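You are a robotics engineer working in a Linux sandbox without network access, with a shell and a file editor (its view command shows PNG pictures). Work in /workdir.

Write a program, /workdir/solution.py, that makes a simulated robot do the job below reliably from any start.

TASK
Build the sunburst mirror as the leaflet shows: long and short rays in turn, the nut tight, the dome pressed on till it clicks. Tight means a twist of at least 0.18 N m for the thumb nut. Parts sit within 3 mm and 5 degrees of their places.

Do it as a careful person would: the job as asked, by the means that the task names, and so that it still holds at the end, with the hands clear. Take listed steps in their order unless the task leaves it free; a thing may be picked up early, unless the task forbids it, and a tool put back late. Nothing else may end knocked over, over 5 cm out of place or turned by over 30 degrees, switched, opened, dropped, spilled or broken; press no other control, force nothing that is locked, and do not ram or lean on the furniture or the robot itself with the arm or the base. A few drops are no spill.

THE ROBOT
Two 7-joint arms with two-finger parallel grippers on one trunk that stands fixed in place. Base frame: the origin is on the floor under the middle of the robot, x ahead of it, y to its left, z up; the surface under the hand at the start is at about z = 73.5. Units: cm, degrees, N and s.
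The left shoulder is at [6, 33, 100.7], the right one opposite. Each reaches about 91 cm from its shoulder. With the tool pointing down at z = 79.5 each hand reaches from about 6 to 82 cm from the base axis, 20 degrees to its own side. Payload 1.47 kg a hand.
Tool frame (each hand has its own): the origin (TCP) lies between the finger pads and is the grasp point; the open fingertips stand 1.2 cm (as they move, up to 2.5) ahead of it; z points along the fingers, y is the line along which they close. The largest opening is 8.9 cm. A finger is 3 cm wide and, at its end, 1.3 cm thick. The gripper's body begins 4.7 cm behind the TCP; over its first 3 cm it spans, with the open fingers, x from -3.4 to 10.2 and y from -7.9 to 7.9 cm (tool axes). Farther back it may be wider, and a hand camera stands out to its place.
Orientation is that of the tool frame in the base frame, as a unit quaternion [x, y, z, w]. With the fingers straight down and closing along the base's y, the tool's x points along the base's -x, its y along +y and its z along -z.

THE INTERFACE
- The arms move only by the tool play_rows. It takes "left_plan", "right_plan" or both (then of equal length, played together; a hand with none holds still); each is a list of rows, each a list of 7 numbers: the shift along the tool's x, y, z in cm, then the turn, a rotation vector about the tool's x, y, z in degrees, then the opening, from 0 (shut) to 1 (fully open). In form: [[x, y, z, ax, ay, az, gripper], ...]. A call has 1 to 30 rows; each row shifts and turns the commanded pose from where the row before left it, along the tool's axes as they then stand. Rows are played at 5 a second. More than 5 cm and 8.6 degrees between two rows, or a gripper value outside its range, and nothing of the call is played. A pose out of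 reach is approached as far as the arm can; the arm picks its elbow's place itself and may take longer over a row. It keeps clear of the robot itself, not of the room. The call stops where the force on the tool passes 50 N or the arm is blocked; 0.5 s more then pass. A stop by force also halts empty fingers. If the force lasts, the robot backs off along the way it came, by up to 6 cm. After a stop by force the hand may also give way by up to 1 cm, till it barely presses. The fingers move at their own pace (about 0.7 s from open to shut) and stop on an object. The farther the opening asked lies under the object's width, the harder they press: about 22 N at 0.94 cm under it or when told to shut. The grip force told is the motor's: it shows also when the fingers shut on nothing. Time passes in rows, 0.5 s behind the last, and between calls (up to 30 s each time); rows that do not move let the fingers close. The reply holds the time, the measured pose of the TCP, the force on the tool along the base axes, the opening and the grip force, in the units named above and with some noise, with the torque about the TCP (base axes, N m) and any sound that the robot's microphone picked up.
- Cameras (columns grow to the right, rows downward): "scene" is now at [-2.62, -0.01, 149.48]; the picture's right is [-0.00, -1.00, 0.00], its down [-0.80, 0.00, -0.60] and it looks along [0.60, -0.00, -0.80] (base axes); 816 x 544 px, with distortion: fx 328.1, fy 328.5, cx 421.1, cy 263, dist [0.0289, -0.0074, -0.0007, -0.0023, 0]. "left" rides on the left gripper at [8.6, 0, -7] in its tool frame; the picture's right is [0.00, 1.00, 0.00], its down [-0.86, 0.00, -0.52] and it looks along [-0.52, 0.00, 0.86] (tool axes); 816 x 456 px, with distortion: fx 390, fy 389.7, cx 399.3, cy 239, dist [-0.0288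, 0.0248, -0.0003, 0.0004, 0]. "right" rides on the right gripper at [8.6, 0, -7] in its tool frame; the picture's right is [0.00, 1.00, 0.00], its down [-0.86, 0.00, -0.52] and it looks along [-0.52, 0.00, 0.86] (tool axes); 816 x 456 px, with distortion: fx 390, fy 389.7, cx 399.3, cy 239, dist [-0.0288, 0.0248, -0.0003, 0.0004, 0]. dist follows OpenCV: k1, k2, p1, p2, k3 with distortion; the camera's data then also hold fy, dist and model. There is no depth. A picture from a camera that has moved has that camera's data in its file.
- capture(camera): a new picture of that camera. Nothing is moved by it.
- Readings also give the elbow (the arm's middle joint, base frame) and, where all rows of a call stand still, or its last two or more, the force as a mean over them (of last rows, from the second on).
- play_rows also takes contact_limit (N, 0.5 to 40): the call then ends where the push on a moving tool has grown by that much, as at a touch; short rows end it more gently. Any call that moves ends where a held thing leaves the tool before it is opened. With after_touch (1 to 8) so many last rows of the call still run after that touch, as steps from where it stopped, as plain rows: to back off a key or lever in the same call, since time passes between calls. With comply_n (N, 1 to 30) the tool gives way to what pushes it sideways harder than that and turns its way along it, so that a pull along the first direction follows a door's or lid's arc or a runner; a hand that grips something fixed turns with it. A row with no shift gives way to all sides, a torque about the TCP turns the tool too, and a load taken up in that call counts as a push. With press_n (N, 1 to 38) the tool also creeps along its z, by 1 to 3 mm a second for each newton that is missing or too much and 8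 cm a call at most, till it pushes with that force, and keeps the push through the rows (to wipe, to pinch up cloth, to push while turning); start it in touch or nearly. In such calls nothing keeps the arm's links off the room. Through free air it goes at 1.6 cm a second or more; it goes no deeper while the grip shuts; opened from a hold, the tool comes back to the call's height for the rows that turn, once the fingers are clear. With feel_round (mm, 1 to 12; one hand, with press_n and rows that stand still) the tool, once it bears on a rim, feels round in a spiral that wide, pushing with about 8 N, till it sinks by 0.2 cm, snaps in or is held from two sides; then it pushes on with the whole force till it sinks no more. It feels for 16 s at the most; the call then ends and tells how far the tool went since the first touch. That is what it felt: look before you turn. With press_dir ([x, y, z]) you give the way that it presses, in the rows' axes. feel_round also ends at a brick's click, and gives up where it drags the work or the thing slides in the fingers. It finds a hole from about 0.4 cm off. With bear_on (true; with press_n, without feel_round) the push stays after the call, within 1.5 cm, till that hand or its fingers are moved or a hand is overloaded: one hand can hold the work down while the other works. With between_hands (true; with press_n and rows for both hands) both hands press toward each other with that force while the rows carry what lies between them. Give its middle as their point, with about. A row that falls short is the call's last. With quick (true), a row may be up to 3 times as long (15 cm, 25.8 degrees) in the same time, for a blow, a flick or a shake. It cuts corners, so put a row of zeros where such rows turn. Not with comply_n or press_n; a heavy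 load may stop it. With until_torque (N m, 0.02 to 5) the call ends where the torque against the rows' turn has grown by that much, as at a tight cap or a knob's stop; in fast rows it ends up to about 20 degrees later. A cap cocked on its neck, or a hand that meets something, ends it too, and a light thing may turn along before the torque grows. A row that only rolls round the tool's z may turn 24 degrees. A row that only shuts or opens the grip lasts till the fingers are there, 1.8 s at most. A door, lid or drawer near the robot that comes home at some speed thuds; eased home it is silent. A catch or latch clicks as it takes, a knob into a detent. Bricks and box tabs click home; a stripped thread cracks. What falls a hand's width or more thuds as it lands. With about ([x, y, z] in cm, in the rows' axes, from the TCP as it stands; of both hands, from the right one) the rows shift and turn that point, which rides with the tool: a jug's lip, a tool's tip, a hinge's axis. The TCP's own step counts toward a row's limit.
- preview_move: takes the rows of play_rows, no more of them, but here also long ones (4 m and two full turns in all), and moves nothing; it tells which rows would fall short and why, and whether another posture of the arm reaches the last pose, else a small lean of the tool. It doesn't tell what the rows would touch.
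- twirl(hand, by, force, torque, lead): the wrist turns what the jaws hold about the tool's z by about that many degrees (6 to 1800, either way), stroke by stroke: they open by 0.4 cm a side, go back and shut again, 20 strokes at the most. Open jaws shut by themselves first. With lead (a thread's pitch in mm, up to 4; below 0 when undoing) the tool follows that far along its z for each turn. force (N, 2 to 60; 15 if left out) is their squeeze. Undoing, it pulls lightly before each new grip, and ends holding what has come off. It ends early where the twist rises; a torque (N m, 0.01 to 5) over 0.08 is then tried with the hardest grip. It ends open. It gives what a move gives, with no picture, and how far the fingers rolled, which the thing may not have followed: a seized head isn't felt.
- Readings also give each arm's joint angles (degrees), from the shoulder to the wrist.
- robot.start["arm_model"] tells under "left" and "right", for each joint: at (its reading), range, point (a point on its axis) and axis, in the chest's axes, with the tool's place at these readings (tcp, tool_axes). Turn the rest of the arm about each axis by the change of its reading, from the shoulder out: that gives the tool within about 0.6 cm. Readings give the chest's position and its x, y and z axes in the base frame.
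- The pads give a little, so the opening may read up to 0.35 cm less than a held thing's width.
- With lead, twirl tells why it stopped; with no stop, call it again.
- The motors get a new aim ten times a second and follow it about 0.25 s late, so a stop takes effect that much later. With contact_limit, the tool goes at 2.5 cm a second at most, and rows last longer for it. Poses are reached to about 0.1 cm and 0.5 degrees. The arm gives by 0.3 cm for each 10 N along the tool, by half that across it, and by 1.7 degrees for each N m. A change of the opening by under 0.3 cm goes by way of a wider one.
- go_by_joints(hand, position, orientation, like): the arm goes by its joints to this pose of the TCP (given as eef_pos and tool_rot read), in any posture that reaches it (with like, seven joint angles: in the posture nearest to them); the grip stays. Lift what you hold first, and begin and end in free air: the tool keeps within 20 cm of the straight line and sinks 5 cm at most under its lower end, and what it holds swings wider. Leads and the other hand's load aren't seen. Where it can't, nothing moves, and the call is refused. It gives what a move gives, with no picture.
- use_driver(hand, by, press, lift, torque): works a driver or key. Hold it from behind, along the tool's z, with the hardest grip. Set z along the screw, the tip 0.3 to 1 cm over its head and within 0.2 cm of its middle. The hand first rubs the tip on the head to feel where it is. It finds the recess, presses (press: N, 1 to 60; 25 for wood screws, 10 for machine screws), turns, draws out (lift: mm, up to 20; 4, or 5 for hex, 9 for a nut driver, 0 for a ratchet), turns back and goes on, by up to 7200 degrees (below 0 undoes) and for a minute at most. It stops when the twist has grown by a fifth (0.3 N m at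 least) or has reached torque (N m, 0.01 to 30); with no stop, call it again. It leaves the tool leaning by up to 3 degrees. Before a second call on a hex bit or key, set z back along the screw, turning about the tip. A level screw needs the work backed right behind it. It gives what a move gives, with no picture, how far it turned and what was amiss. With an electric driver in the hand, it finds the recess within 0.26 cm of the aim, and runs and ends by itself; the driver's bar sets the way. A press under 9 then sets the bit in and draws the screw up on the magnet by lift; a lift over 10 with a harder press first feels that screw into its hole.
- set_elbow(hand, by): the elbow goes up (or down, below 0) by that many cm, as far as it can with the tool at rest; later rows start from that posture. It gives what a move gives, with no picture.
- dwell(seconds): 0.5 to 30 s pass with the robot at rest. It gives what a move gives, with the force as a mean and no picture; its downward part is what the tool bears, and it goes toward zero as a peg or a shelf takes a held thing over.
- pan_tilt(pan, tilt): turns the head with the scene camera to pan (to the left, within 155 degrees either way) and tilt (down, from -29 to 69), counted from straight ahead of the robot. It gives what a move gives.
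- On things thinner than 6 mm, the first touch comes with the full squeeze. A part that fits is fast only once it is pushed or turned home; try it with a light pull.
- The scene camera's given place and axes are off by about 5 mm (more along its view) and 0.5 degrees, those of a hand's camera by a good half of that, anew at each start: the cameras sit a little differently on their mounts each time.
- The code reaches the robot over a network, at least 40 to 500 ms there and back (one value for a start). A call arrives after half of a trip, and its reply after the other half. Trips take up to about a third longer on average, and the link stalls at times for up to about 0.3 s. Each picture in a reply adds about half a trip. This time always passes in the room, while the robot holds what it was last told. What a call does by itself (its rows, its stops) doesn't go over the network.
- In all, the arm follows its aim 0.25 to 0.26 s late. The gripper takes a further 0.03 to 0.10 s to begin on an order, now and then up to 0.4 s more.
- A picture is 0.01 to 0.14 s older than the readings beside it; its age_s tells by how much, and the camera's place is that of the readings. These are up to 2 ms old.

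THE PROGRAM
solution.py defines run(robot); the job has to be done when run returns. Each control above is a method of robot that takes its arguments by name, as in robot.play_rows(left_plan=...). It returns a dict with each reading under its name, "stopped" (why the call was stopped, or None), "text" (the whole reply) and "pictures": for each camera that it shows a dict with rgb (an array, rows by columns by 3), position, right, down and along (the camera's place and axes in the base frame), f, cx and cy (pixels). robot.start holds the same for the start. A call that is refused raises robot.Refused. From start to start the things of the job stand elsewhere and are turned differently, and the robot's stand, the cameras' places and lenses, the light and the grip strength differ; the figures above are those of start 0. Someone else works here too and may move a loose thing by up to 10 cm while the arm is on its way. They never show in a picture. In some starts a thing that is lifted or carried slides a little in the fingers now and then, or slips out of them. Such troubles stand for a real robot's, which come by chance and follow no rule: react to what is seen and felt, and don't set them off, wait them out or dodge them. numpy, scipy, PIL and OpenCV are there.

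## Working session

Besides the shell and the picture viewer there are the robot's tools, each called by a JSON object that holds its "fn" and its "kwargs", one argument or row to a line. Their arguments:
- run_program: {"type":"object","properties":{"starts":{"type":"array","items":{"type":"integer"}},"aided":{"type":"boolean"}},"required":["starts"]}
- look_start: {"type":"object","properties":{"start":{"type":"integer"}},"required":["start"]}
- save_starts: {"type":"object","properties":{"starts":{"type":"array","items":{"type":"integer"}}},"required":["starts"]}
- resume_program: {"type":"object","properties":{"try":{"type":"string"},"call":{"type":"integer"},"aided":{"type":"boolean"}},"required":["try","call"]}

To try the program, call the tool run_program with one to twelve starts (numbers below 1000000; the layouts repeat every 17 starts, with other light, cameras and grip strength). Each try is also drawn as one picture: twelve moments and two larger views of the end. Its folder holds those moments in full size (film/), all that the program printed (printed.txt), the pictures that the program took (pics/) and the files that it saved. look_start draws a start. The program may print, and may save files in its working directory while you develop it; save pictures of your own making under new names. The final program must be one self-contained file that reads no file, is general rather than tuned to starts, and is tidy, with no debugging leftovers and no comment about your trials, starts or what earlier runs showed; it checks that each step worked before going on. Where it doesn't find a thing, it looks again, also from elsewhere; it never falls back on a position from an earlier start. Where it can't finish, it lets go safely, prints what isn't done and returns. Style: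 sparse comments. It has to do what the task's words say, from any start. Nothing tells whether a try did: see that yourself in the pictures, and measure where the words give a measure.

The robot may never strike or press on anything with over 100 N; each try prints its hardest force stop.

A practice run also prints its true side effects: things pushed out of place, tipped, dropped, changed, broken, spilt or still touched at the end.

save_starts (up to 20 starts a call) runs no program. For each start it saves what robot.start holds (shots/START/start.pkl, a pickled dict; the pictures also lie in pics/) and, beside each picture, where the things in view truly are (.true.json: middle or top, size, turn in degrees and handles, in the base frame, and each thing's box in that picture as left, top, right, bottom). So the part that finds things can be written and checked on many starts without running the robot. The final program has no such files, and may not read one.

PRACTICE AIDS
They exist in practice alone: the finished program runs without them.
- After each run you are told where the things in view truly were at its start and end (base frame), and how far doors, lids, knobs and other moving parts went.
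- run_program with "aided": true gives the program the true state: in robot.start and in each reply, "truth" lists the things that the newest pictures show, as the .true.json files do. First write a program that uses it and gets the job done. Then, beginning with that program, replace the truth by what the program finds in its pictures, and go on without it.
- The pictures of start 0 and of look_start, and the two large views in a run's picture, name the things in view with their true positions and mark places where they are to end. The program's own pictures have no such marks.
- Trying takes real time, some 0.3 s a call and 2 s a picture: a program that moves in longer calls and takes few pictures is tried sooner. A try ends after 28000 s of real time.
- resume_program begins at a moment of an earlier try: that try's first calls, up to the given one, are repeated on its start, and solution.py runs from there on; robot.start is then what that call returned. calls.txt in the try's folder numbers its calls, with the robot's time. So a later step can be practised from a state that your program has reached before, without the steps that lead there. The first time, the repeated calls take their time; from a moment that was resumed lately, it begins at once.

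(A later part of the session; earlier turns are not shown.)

{"fn": "run_program", "kwargs": {
  "starts": [0],
  "aided": true
}}

```text
start 0: the program ran to its end; ended at 50 s after 38 calls; force stops 0; side effects: none; picture: runs/003_start0/film.png
truly, at the start (base frame, cm): slotted mirror hub middle [55.0, 2.2, 74.9], turned -81.0 degrees; long gold ray middle [59.9, 13.8, 74.2], turned 8.0 degrees; short silver ray middle [43.7, -17.4, 74.2], turned -112.0 degrees; long gold ray middle [47.8, 22.3, 74.2], turned 136.0 degrees; short silver ray middle [43.8, -36.8, 74.2], turned 32.0 degrees; long gold ray middle [46.8, 32.3, 74.2], turned -11.0 degrees; short silver ray middle [36.2, -27.4, 74.2], turned 90.0 degrees; long gold ray middle [56.2, 34.9, 74.2], turned -89.0 degrees; short silver ray middle [44.8, 0.7, 74.2], turned 69.0 degrees; long gold ray middle [69.7, 6.4, 74.2], turned 170.0 degrees; short silver ray middle [38.4, 2.8, 74.2], turned -68.0 degrees; long gold ray middle [76.0, 22.9, 74.2], turned -171.0 degrees; short silver ray middle [52.1, -31.9, 74.2], turned -98.0 degrees; round mirror bezel middle [70.4, 40.8, 74.2], turned -119.0 degrees; thumb nut middle [49.3, -8.6, 74.1], turned 120.0 degrees; mirror dome middle [53.0, -20.8, 74.6], turned 110.0 degrees
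truly, at the end (base frame, cm): slotted mirror hub middle [55.0, 2.2, 74.9], turned -81.0 degrees; long gold ray middle [59.9, 13.8, 74.2], turned 8.0 degrees; short silver ray middle [43.7, -17.4, 74.2], turned -112.0 degrees; long gold ray middle [47.8, 22.3, 74.2], turned 136.0 degrees; short silver ray middle [43.8, -36.8, 74.2], turned 32.0 degrees; long gold ray middle [46.8, 32.3, 74.2], turned -11.0 degrees; short silver ray middle [36.2, -27.4, 74.2], turned 90.0 degrees; long gold ray middle [56.2, 34.9, 74.2], turned -89.0 degrees; short silver ray middle [44.8, 0.7, 74.2], turned 69.0 degrees; long gold ray middle [69.7, 6.4, 74.2], turned 170.0 degrees; short silver ray middle [38.4, 2.8, 74.2], turned -68.0 degrees; long gold ray middle [76.0, 22.9, 74.2], turned -171.0 degrees; short silver ray middle [52.1, -31.9, 74.2], turned -98.0 degrees; round mirror bezel middle [70.4, 40.8, 74.2], turned -119.0 degrees; thumb nut middle [49.3, -8.6, 74.1], turned 120.0 degrees; mirror dome middle [44.8, -24.0, 74.6], turned 111.0 degrees
.08] [ 0.11  0.11 -0.46] F [0.4, 0.4, -0.2] op 8.92 j [155.5, -42.4, -121.7, 111.8, -45.9, 52.9, -122.0] stop None t 19.4 []
move right [ 46.93 -17.4   80.43] err [-0.05  0.08 -0.01] [ 0.11 -0.23  0.11] F [-0.5, -0.2, 0.9] op 8.92 j [130.5, -29.9, -109.2, 132.7, -42.0, 44.7, -129.0] stop None t 21.1 []
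move right [ 41.44 -16.49  82.29] err [ 0.16  0.1  -0.16] [-0.15 -0.07  0.19] F [-0.1, -0.5, -0.6] op 8.92 j [134.6, 25.1, -99.6, 158.5, -36.1, 8.8, -85.1] stop None t 23.4 []
move right [ 46.03 -14.    83.9 ] err [-0.1   0.01 -0.1 ] [-0.33 -0.02 -0.1 ] F [-0.9, -0.5, 0.6] op 8.92 j [117.7, 21.3, -94.1, 153.8, -49.3, -6.1, -100.3] stop None t 25.1 []
move right [ 35. -45. 100.] err [ 6.24 17.51 -9.04] [ -0.23 -19.7   -0.46] F [0.3, 0.5, -0.5] op 8.92 j [174.8, 32.0, -162.4, 162.0, 10.2, 29.7, -176.1] stop None t 27.3 []
move left [50.  5. 95.] err [ 0.18 -0.08 -0.12] [0.23 0.11 0.11] F [1.5, -0.5, -0.1] op 8.9 j [70.9, 14.7, -42.3, 105.9, 10.9, 63.7, -155.2] stop None t 30.2 []
move left [57.47  2.2  82.78] err [-0.15  0.03  0.03] [-0.23 -0.11  0.  ] F [-0.6, -0.7, -0.2] op 8.9 j [59.5, 38.7, -35.5, 93.9, 26.2, 55.8, -165.0] stop None t 31.9 []
move left [59.93  2.2  82.46] err [ 0.02  0.   -0.01] [-0.13 -0.08 -0.09] F [0.1, -0.4, 0.1] op 8.9 j [38.5, 59.7, -26.4, 51.7, 29.6, 91.9, -163.9] stop None t 33.7 []
move left [50.07  2.2  85.4 ] err [0.11 0.05 0.26] [ 0.28  0.09 -0.16] F [0.8, -0.3, 0.0] op 8.9 j [101.5, 25.1, -62.4, 133.0, 4.5, 13.0, -138.6] stop None t 36.4 []
move left [50. 25. 90.] err [-0.1  -0.06 -0.28] [-0.11 -0.11  0.  ] F [0.5, -0.7, -0.1] op 8.9 j [91.4, 3.3, -81.6, 128.5, 4.3, 50.9, -172.9] stop None t 38.8 []
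move left [59.43 34.9  80.43] err [-0.01  0.04  0.2 ] [ 0.   -0.11 -0.11] F [-0.1, 0.1, 0.7] op 8.9 j [-16.0, 25.2, 14.8, 112.7, -9.1, 43.1, -175.9] stop None t 40.8 []
move left [53.76 34.9  82.29] err [-0.04 -0.08 -0.14] [-0.21  0.34  0.29] F [0.2, 1.1, -0.6] op 8.9 j [12.0, 10.8, -21.1, 152.0, -26.6, -18.5, -159.3] stop None t 42.9 []
move left [72.87 40.8  82.28] err [ 0.07 -0.15 -0.17] [ 0.23 -0.23  0.11] F [-0.1, 0.3, 0.0] op 8.9 j [-24.7, 53.7, 30.5, 66.9, -26.8, 65.7, -173.8] stop None t 45.3 []
move left [66.27 40.8  84.29] err [ 0.07 -0.01  0.28] [-0.05 -0.02 -0.25] F [0.4, 0.0, 0.0] op 8.9 j [-42.9, 27.5, 32.4, 120.0, -39.2, 9.1, -160.1] stop None t 47.3 []
move left [50. 35. 95.] err [-0.16  0.22 -0.1 ] [ 0.11 -0.46  0.11] F [0.0, -0.8, 0.0] op 8.9 j [-102.4, 21.3, 105.8, 124.7, -23.2, 63.0, -164.6] stop None t 49.5 []
```

```bash
cd /workdir/runs/003_start0; ls . pics film; cat printed.txt; cat calls.txt | head -50
```

```text
.:
calls.txt
film
film.png
log.pkl
pics
printed.txt
solution.py

film:
00_0s.png
01_5s.png
02_5s.png
03_11s.png
04_16s.png
05_21s.png
06_21s.png
07_27s.png
08_34s.png
09_41s.png
10_47s.png
11_50s.png

pics:
000_left.json
000_left.png
000_right.json
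000_right.png
000_scene.json
000_scene.png
004_scene.json
004_scene.png
006_right.json
006_right.png
009_right.json
009_right.png
011_right.json
011_right.png
015_right.json
015_right.png
017_right.json
017_right.png
020_right.json
020_right.png
022_right.json
022_right.png
024_right.json
024_right.png
029_left.json
029_left.png
032_left.json
032_left.png
034_left.json
034_left.png
038_left.json
038_left.png
040_left.json
040_left.png
042_left.json
042_left.png
045_left.json
045_left.png
move right [ 35. -45. 105.] err [ 0.06  0.16 -0.07] [0. 0. 0.] F [0.4, -0.2, -0.1] op 8.92 j [56.3, -61.7, -46.0, 129.2, -40.1, 100.1, -158.3] stop None t 2.9 []
move left [ 35.  45. 105.] err [-0.12  0.02 -0.02] [-0.34 -0.11  0.  ] F [-0.6, -0.2, -0.3] op 8.9 j [41.8, -51.1, -42.2, 130.7, -31.3, 91.5, -168.9] stop None t 5.2 []
move right [ 45. -24. 100.] err [-0.09 -0.1   0.03] [0.08 0.2  0.14] F [-0.4, -0.4, 0.4] op 8.92 j [67.1, -48.5, -43.4, 149.0, -58.3, 54.2, -122.9] stop None t 8.2 []
move right [ 52. -16. 100.] err [-0.02 -0.19  0.15] [ 0.02 -0.07 -0.11] F [-0.3, -0.8, 1.2] op 8.92 j [87.4, -24.3, -58.2, 130.1, -44.9, 48.0, -125.8] stop None t 10.6 []
move right [ 52. -32. 100.] err [-0.04  0.25  0.14] [ 0.02 -0.07 -0.11] F [0.2, -1.0, 0.0] op 8.92 j [71.2, -42.2, -59.3, 135.9, -53.9, 52.6, -139.6] stop None t 13.2 []
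move right [ 45. -24.  95.] err [-0.04 -0.33 -0.35] [-0.23 -0.23  0.11] F [-0.4, 0.1, -0.2] op 8.92 j [87.2, -33.8, -65.6, 131.5, -33.4, 67.7, -140.3] stop None t 15.7 []
move right [ 55.85 -20.8   81.85] err [0.23 0.22 0.24] [0.11 0.23 0.23] F [-0.1, -0.7, 0.0] op 8.92 j [137.7, -38.9, -117.2, 114.1, -43.0, 54.6, -137.4] stop None t 17.4 []
move right [52.92 -8.6  79.51] err [-0.12 -0.1  -0.08] [ 0.11  0.11 -0.46] F [0.4, 0.4, -0.2] op 8.92 j [155.5, -42.4, -121.7, 111.8, -45.9, 52.9, -122.0] stop None t 19.4 []
move right [ 46.93 -17.4   80.43] err [-0.05  0.08 -0.01] [ 0.11 -0.23  0.11] F [-0.5, -0.2, 0.9] op 8.92 j [130.5, -29.9, -109.2, 132.7, -42.0, 44.7, -129.0] stop None t 21.1 []
move right [ 41.44 -16.49  82.29] err [ 0.16  0.1  -0.16] [-0.15 -0.07  0.19] F [-0.1, -0.5, -0.6] op 8.92 j [134.6, 25.1, -99.6, 158.5, -36.1, 8.8, -85.1] stop None t 23.4 []
move right [ 46.03 -14.    83.9 ] err [-0.1   0.01 -0.1 ] [-0.33 -0.02 -0.1 ] F [-0.9, -0.5, 0.6] op 8.92 j [117.7, 21.3, -94.1, 153.8, -49.3, -6.1, -100.3] stop None t 25.1 []
move right [ 35. -45. 100.] err [ 6.24 17.51 -9.04] [ -0.23 -19.7   -0.46] F [0.3, 0.5, -0.5] op 8.92 j [174.8, 32.0, -162.4, 162.0, 10.2, 29.7, -176.1] stop None t 27.3 []
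move left [50.  5. 95.] err [ 0.18 -0.08 -0.12] [0.23 0.11 0.11] F [1.5, -0.5, -0.1] op 8.9 j [70.9, 14.7, -42.3, 105.9, 10.9, 63.7, -155.2] stop None t 30.2 []
move left [57.47  2.2  82.78] err [-0.15  0.03  0.03] [-0.23 -0.11  0.  ] F [-0.6, -0.7, -0.2] op 8.9 j [59.5, 38.7, -35.5, 93.9, 26.2, 55.8, -165.0] stop None t 31.9 []
move left [59.93  2.2  82.46] err [ 0.02  0.   -0.01] [-0.13 -0.08 -0.09] F [0.1, -0.4, 0.1] op 8.9 j [38.5, 59.7, -26.4, 51.7, 29.6, 91.9, -163.9] stop None t 33.7 []
move left [50.07  2.2  85.4 ] err [0.11 0.05 0.26] [ 0.28  0.09 -0.16] F [0.8, -0.3, 0.0] op 8.9 j [101.5, 25.1, -62.4, 133.0, 4.5, 13.0, -138.6] stop None t 36.4 []
move left [50. 25. 90.] err [-0.1  -0.06 -0.28] [-0.11 -0.11  0.  ] F [0.5, -0.7, -0.1] op 8.9 j [91.4, 3.3, -81.6, 128.5, 4.3, 50.9, -172.9] stop None t 38.8 []
move left [59.43 34.9  80.43] err [-0.01  0.04  0.2 ] [ 0.   -0.11 -0.11] F [-0.1, 0.1, 0.7] op 8.9 j [-16.0, 25.2, 14.8, 112.7, -9.1, 43.1, -175.9] stop None t 40.8 []
move left [53.76 34.9  82.29] err [-0.04 -0.08 -0.14] [-0.21  0.34  0.29] F [0.2, 1.1, -0.6] op 8.9 j [12.0, 10.8, -21.1, 152.0, -26.6, -18.5, -159.3] stop None t 42.9 []
move left [72.87 40.8  82.28] err [ 0.07 -0.15 -0.17] [ 0.23 -0.23  0.11] F [-0.1, 0.3, 0.0] op 8.9 j [-24.7, 53.7, 30.5, 66.9, -26.8, 65.7, -173.8] stop None t 45.3 []
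move left [66.27 40.8  84.29] err [ 0.07 -0.01  0.28] [-0.05 -0.02 -0.25] F [0.4, 0.0, 0.0] op 8.9 j [-42.9, 27.5, 32.4, 120.0, -39.2, 9.1, -160.1] stop None t 47.3 []
move left [50. 35. 95.] err [-0.16  0.22 -0.1 ] [ 0.11 -0.46  0.11] F [0.0, -0.8, 0.0] op 8.9 j [-102.4, 21.3, 105.8, 124.7, -23.2, 63.0, -164.6] stop None t 49.5 []
1 2.9 s play_rows
2 5.2 s play_rows
3 5.4 s capture
4 8.2 s play_rows
5 8.4 s capture
6 10.6 s play_rows
7 10.8 s capture
8 13.2 s play_rows
9 13.3 s capture
10 15.7 s play_rows
11 17.4 s play_rows
12 17.6 s capture
13 19.4 s play_rows
14 19.6 s capture
15 21.1 s play_rows
16 21.2 s capture
17 23.4 s play_rows
18 23.7 s capture
19 25.1 s play_rows
20 25.3 s capture
21 27.3 s play_rows
22 30.2 s play_rows
23 31.9 s play_rows
24 32.1 s capture
25 33.7 s play_rows
26 33.9 s capture
27 36.4 s play_rows
28 36.6 s capture
29 38.8 s play_rows
30 40.8 s play_rows
31 41.0 s capture
32 42.9 s play_rows
33 43.1 s capture
34 45.3 s play_rows
35 45.5 s capture
36 47.3 s play_rows
37 47.5 s capture
38 49.5 s play_rows
```

View /workdir/runs/003_start0/film.png

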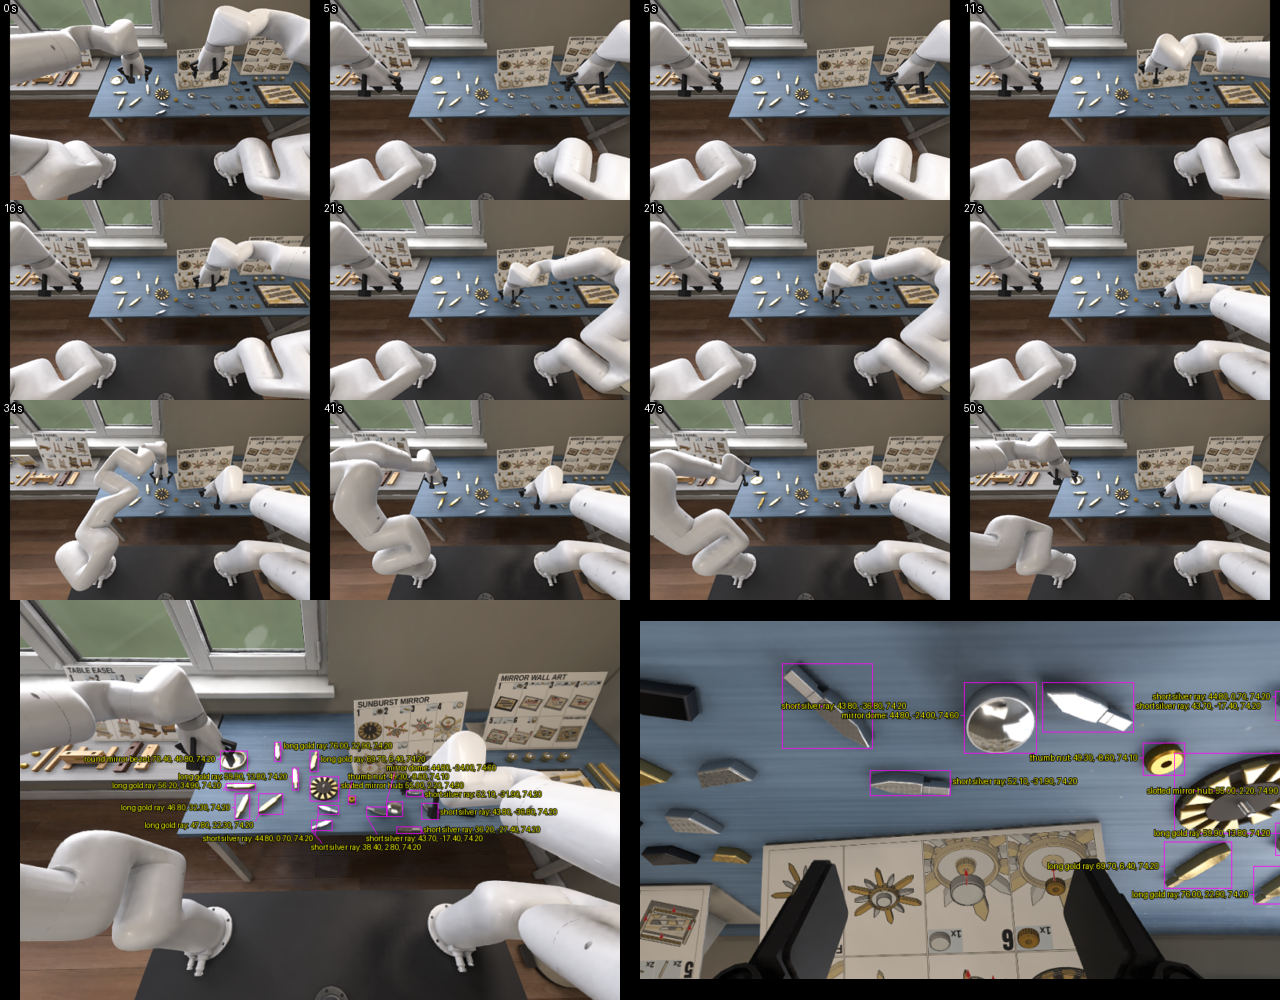

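```bash
cd /workdir; cat > dev/view.py <<'EOF'
import sys, cv2, numpy as np
def tile(files, out, cols=2, scale=1.0, flip=True):
    ims=[]
    for f in files:
        im=cv2.imread(f)
        if flip and 'scene' not in f: im=im[::-1,::-1].copy()
        im=cv2.resize(im,None,fx=scale,fy=scale,interpolation=cv2.INTER_CUBIC if scale>1 else cv2.INTER_AREA)
        cv2.putText(im,f.split('/')[-1],(5,18),0,0.6,(0,255,255),1)
        ims.append(im)
    h=max(i.shape[0] for i in ims); w=max(i.shape[1] for i in ims)
    ims=[cv2.copyMakeBorder(i,0,h-i.shape[0],0,w-i.shape[1],0) for i in ims]
    while len(ims)%cols: ims.append(np.zeros_like(ims[0]))
    cv2.imwrite(out,np.vstack([np.hstack(ims[i:i+cols]) for i in range(0,len(ims),cols)]))
if __name__=='__main__':
    tile(sys.argv[4:], sys.argv[1], int(sys.argv[2]), float(sys.argv[3]))
EOF
P=runs/003_start0/pics; python3 dev/view.py tmp/a.png 1 1.7 $P/009_right.png $P/011_right.png;  python3 dev/view.py tmp/b.png 2 1 $P/015_right.png $P/017_right.png $P/020_right.png $P/022_right.png $P/024_right.png $P/006_right.png; python3 dev/view.py tmp/c.png 2 1 $P/0{29,32,34,38,40,42,45}_left.png
```

```text
(no output)
```

View /workdir/tmp/a.png

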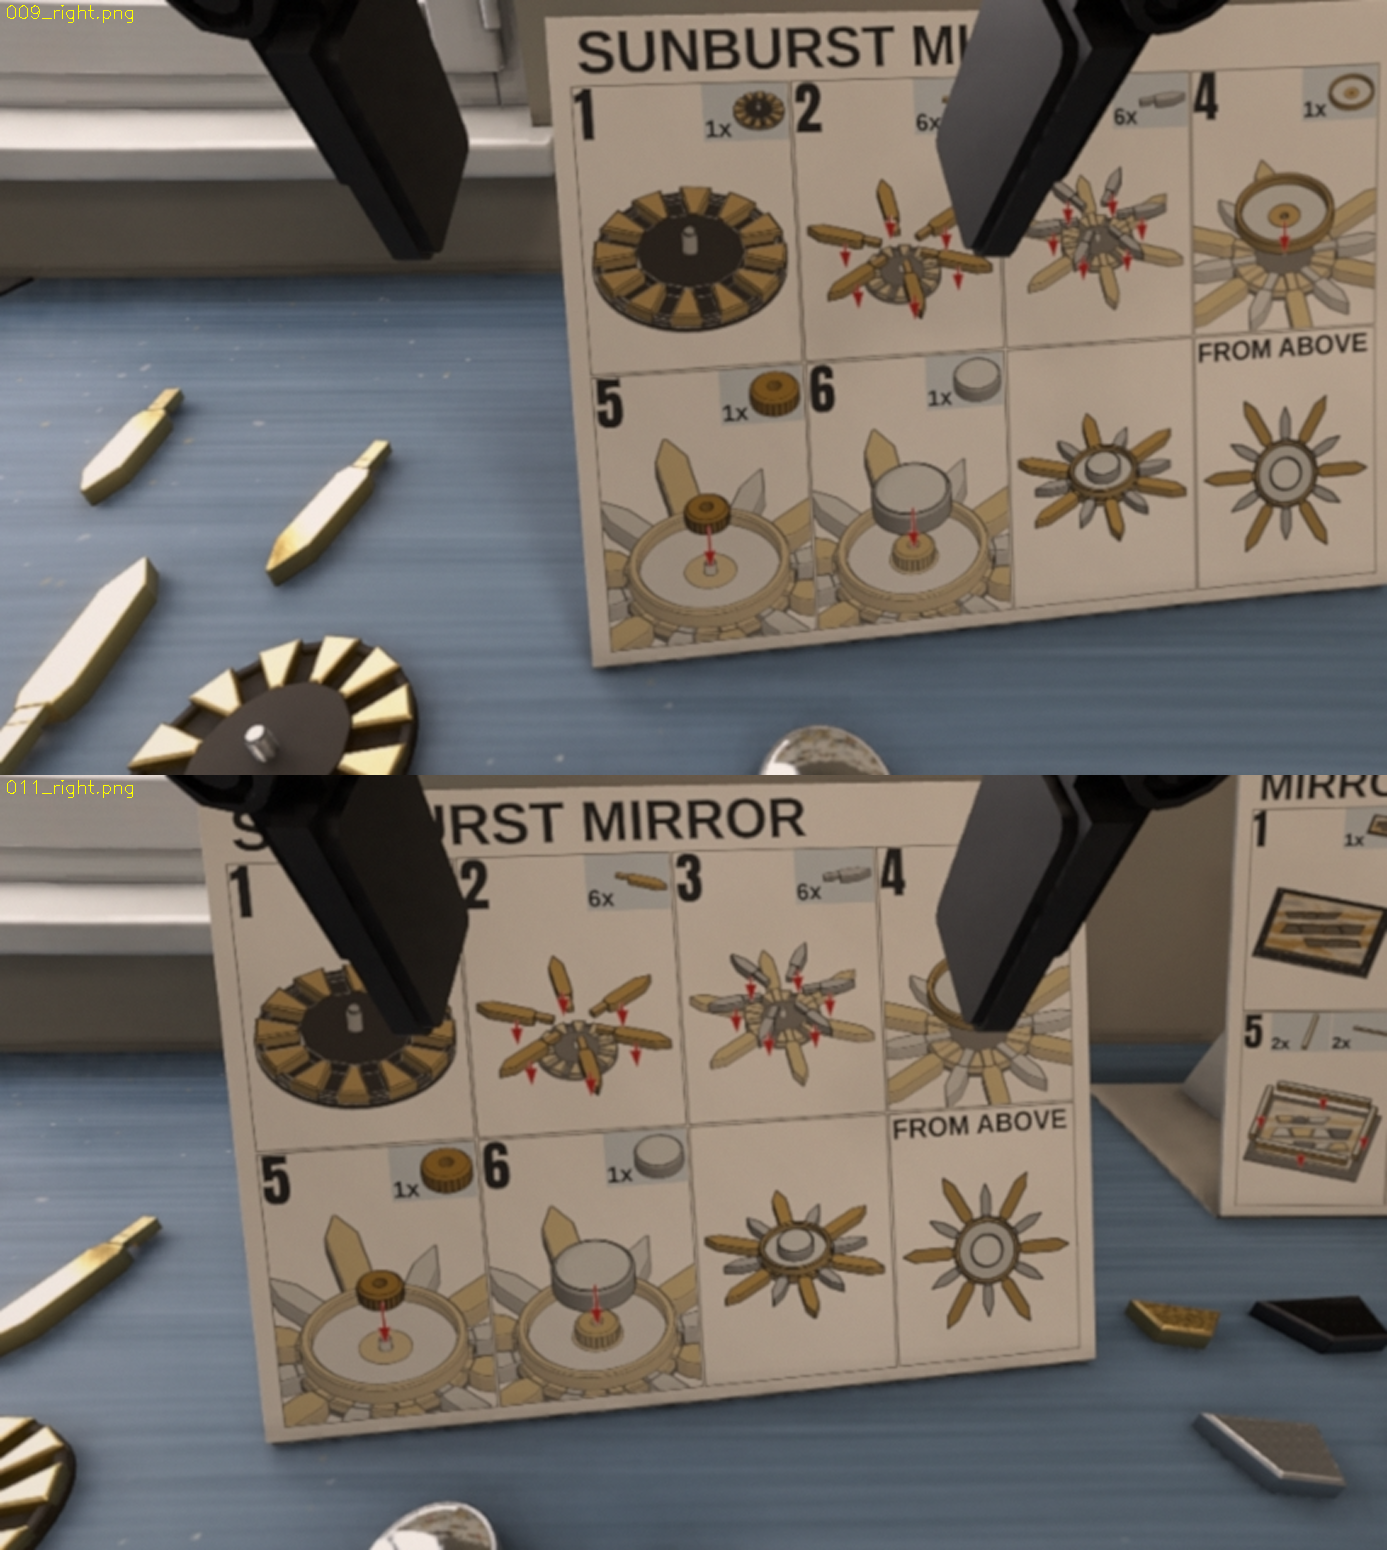

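View /workdir/tmp/b.png

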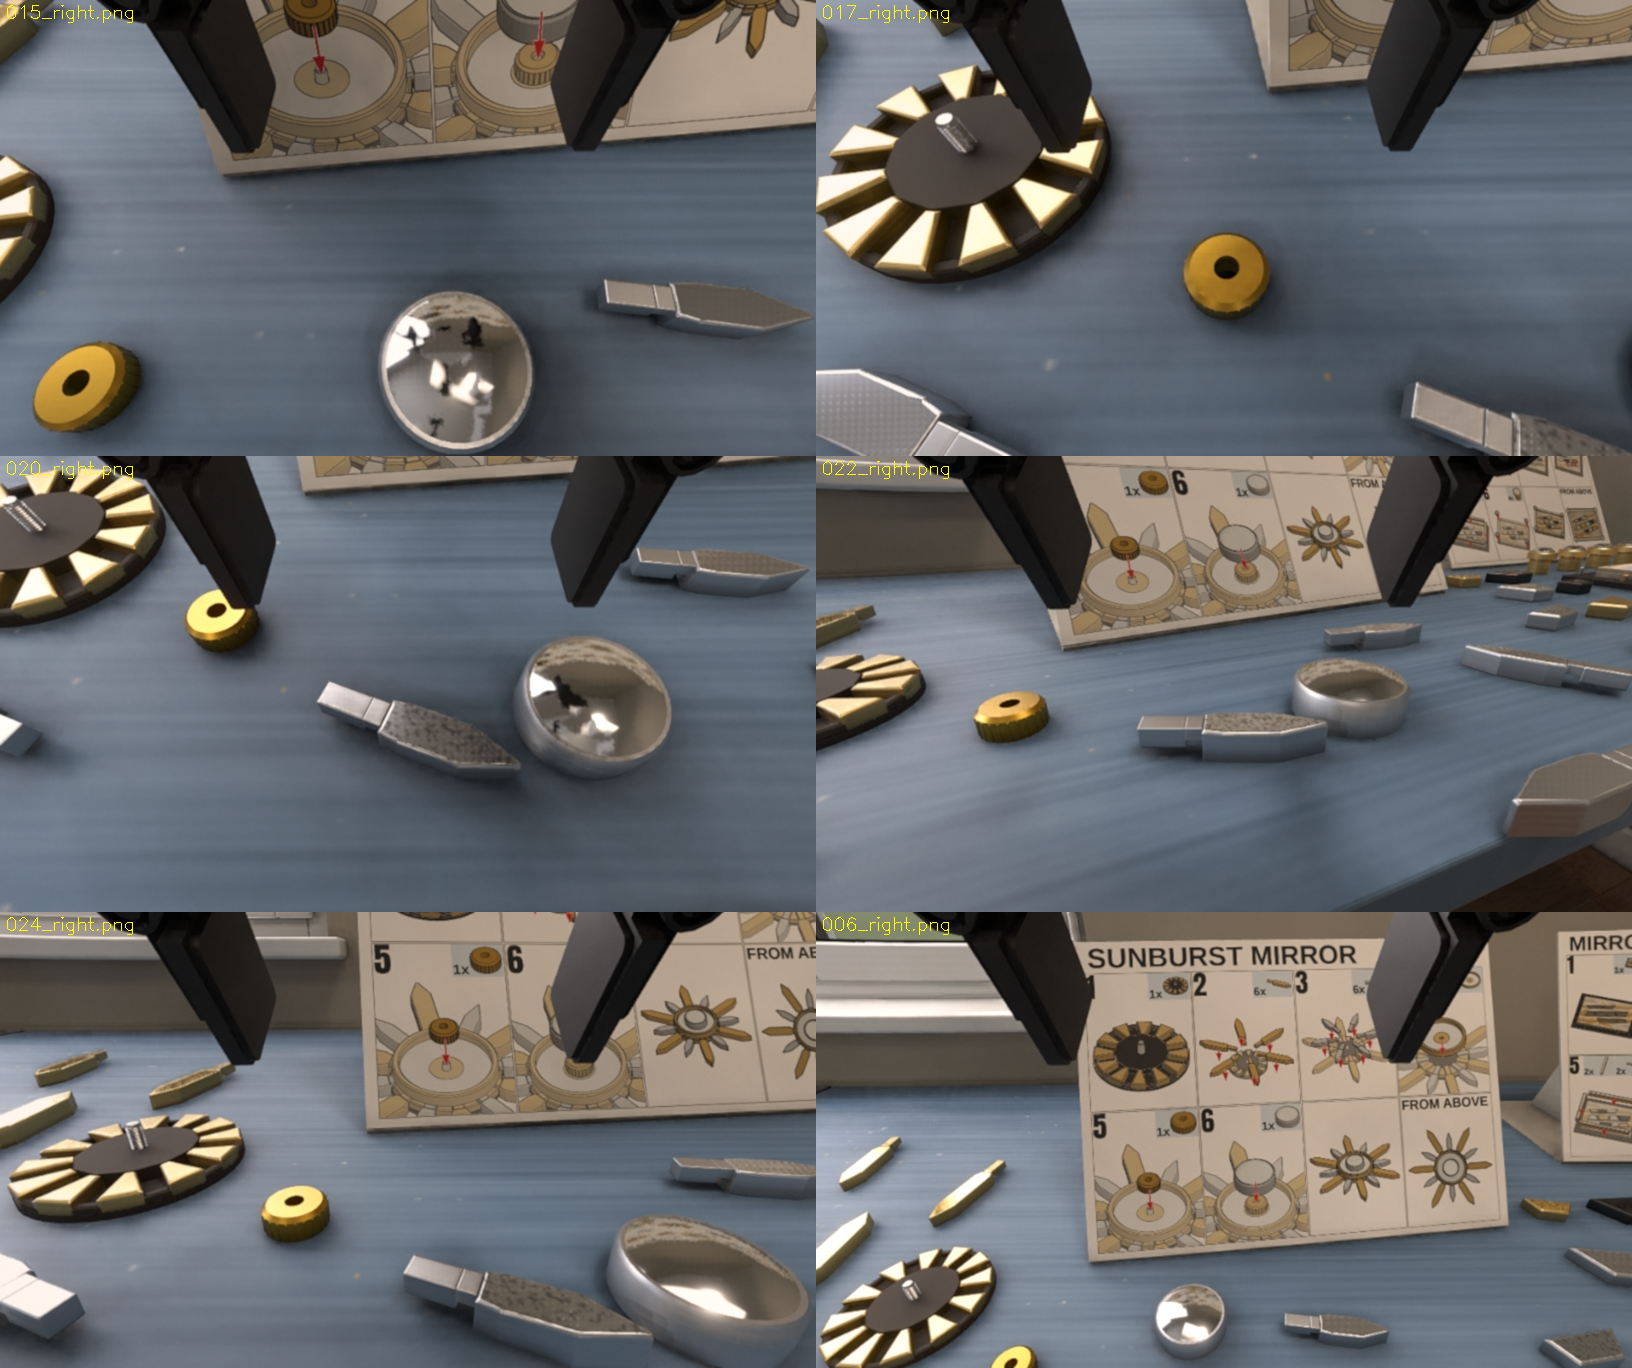

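View /workdir/tmp/c.png

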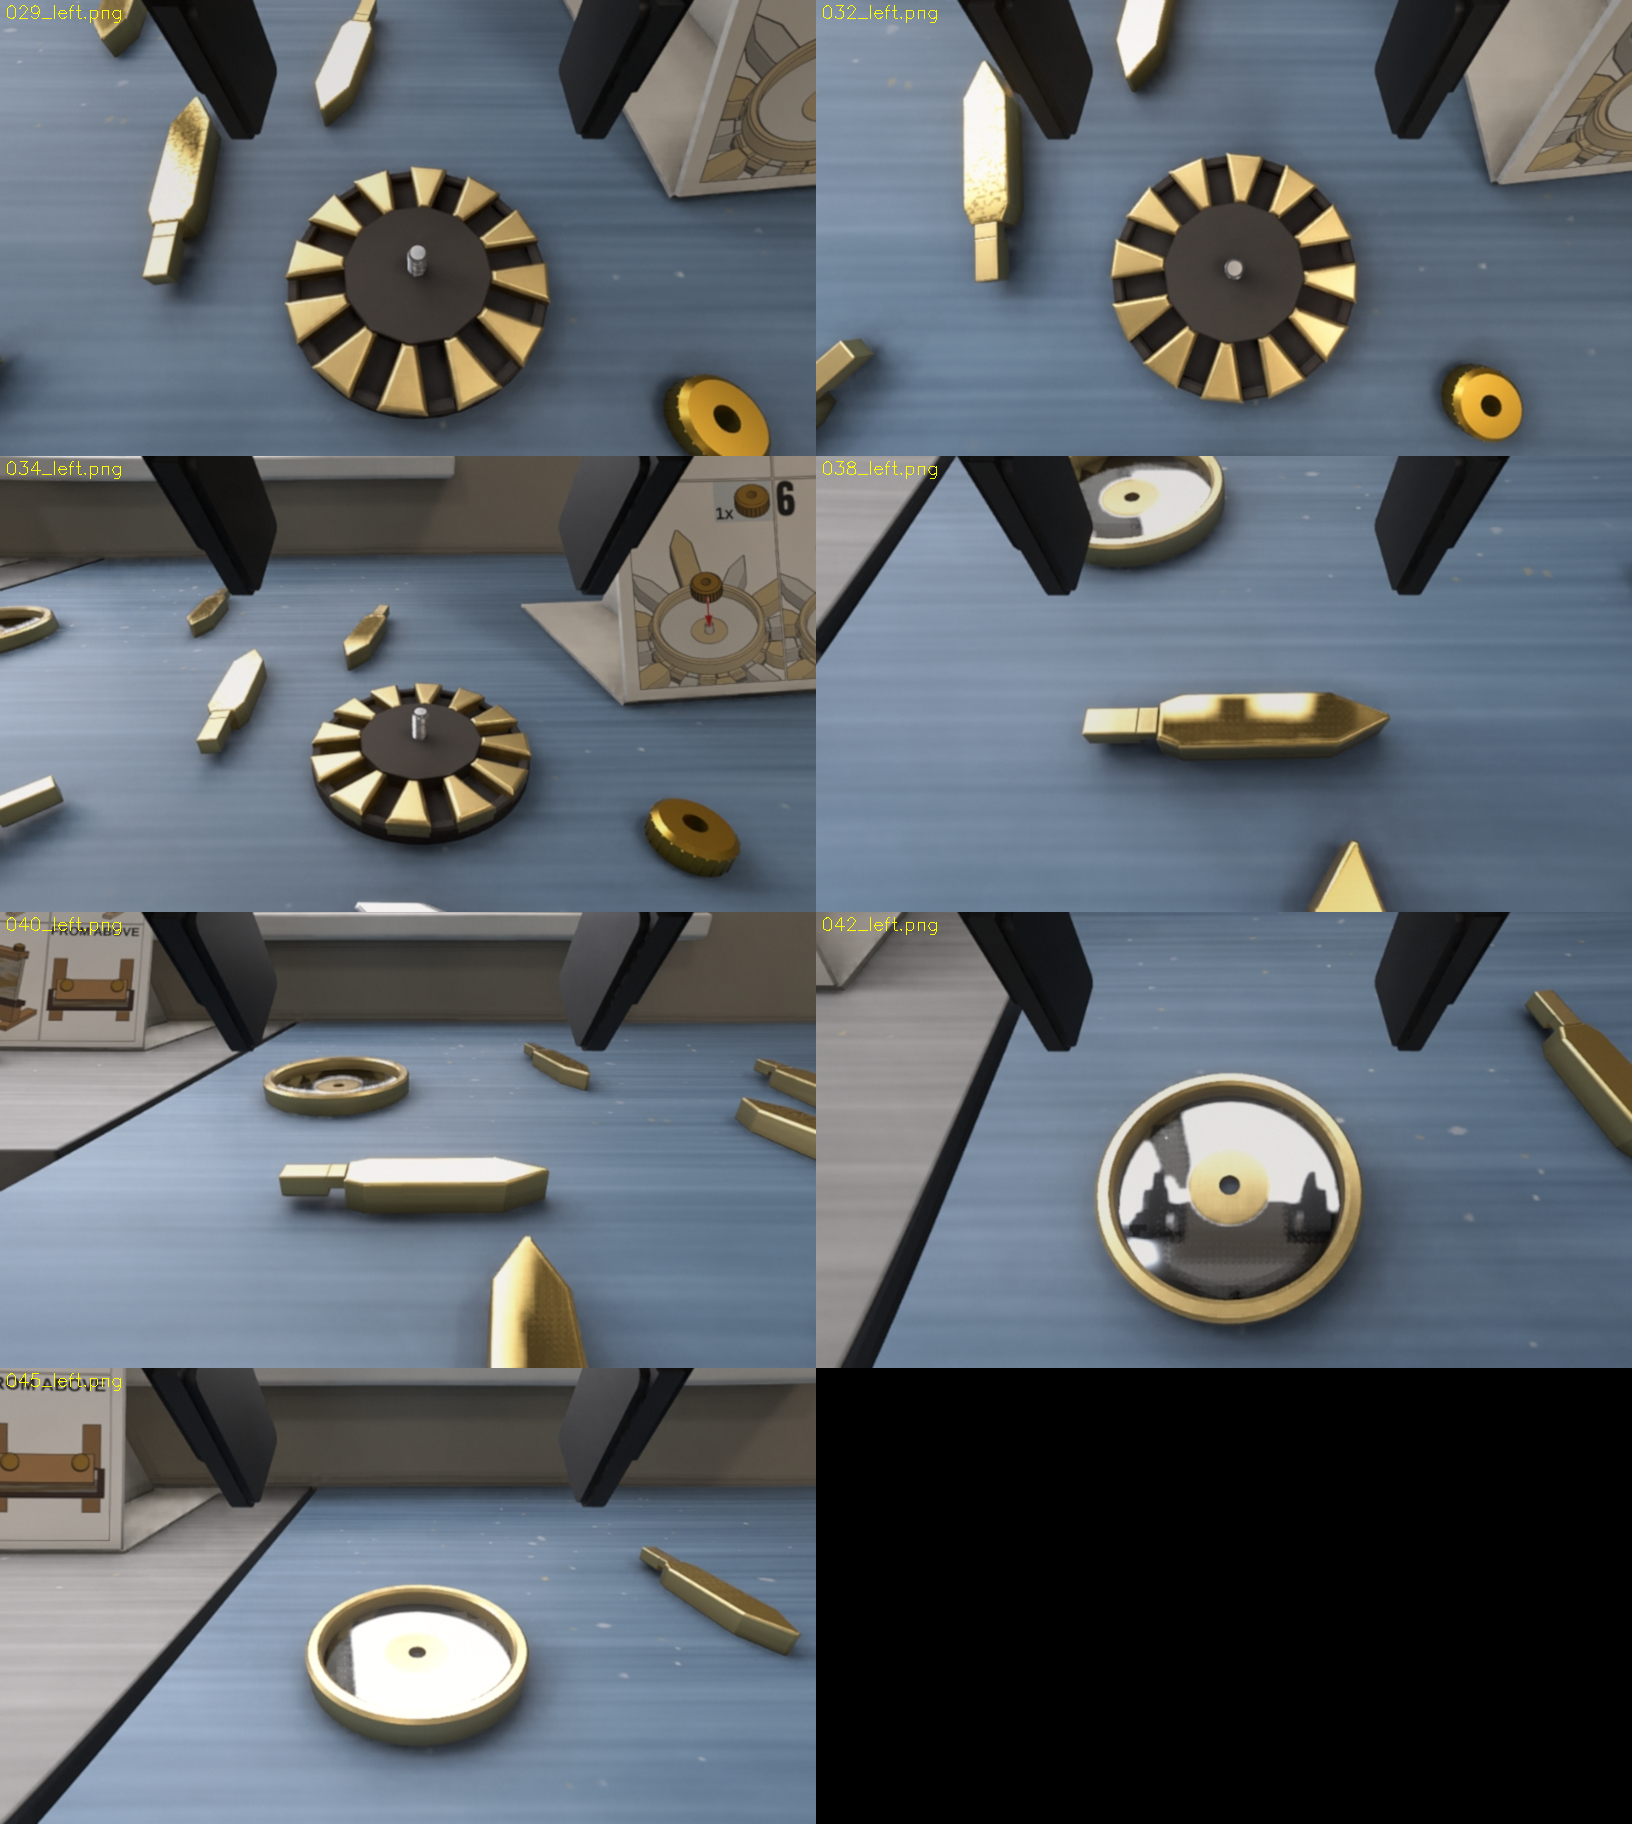

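```bash
cd /workdir; cat > dev/geo.py <<'EOF'
import numpy as np, cv2, json, pickle
def load(path):
    p=json.load(open(path[:-4]+'.json')); p['rgb']=cv2.imread(path)[:,:,::-1].copy(); return p
def proj(p, P):
    R=np.array([p['right'],p['down'],p['along']],float)
    q=(np.asarray(P,float)-np.array(p['position']))@R.T
    x=q[...,0]/q[...,2]; y=q[...,1]/q[...,2]
    k1,k2,p1,p2,k3=p['dist']; r2=x*x+y*y
    d=1+k1*r2+k2*r2*r2+k3*r2**3
    xd=x*d+2*p1*x*y+p2*(r2+2*x*x); yd=y*d+p1*(r2+2*y*y)+2*p2*x*y
    return np.stack([p['f']*xd+p['cx'],p['fy']*yd+p['cy']],-1)
def plane(p, o, u, v, ur, vr, s, grid=True):
    a=np.arange(ur[0],ur[1],1/s); b=np.arange(vr[1],vr[0],-1/s)
    A,B=np.meshgrid(a,b)
    P=np.array(o)+A[...,None]*np.array(u)+B[...,None]*np.array(v)
    uv=proj(p,P).astype(np.float32)
    im=cv2.remap(p['rgb'],uv[...,0],uv[...,1],cv2.INTER_CUBIC)[:,:,::-1].copy()
    if grid:
        ov=im.copy()
        for k in range(int(np.ceil(ur[0])),int(ur[1])+1):
            x=int(round((k-ur[0])*s)); cv2.line(ov,(x,0),(x,im.shape[0]),(0,255,0),1); cv2.putText(im,str(k),(x+2,12),0,0.4,(0,0,255))
        for k in range(int(np.ceil(vr[0])),int(vr[1])+1):
            y=int(round((vr[1]-k)*s)); cv2.line(ov,(0,y),(im.shape[1],y),(0,255,0),1); cv2.putText(im,str(k),(2,y-2),0,0.4,(0,0,255))
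        im=cv2.addWeighted(im,0.7,ov,0.3,0)
    return im
def ax(yaw):
    a=np.radians(yaw); return np.array([np.cos(a),np.sin(a),0]),np.array([-np.sin(a),np.cos(a),0])
EOF
python3 -c "
import sys; sys.path.insert(0,'dev')
from geo import *
P='runs/003_start0/pics/'
a=plane(load(P+'032_left.png'),[55,2.2,74.9],*ax(-81),(-6.5,6.5),(-6.5,6.5),100)
cv2.imwrite('tmp/a.png',a)
L=[plane(load(P+'038_left.png'),[56.2,34.9,74.9],*ax(-89),(-6.5,6.5),(-2,2),100),
plane(load(P+'040_left.png'),[56.2,34.9,74.9],*ax(-89),(-6.5,6.5),(-2,2),100),
plane(load(P+'040_left.png'),np.array([56.2,34.9,73.5])-0.55*ax(-89)[1],ax(-89)[0],[0,0,1],(-6.5,6.5),(-1,2.5),100),
plane(load(P+'020_right.png'),[43.7,-17.4,74.9],*ax(-112),(-6.5,6.5),(-2,2),100)]
cv2.imwrite('tmp/b.png',np.vstack(L))
"
```

```text
(no output)
```

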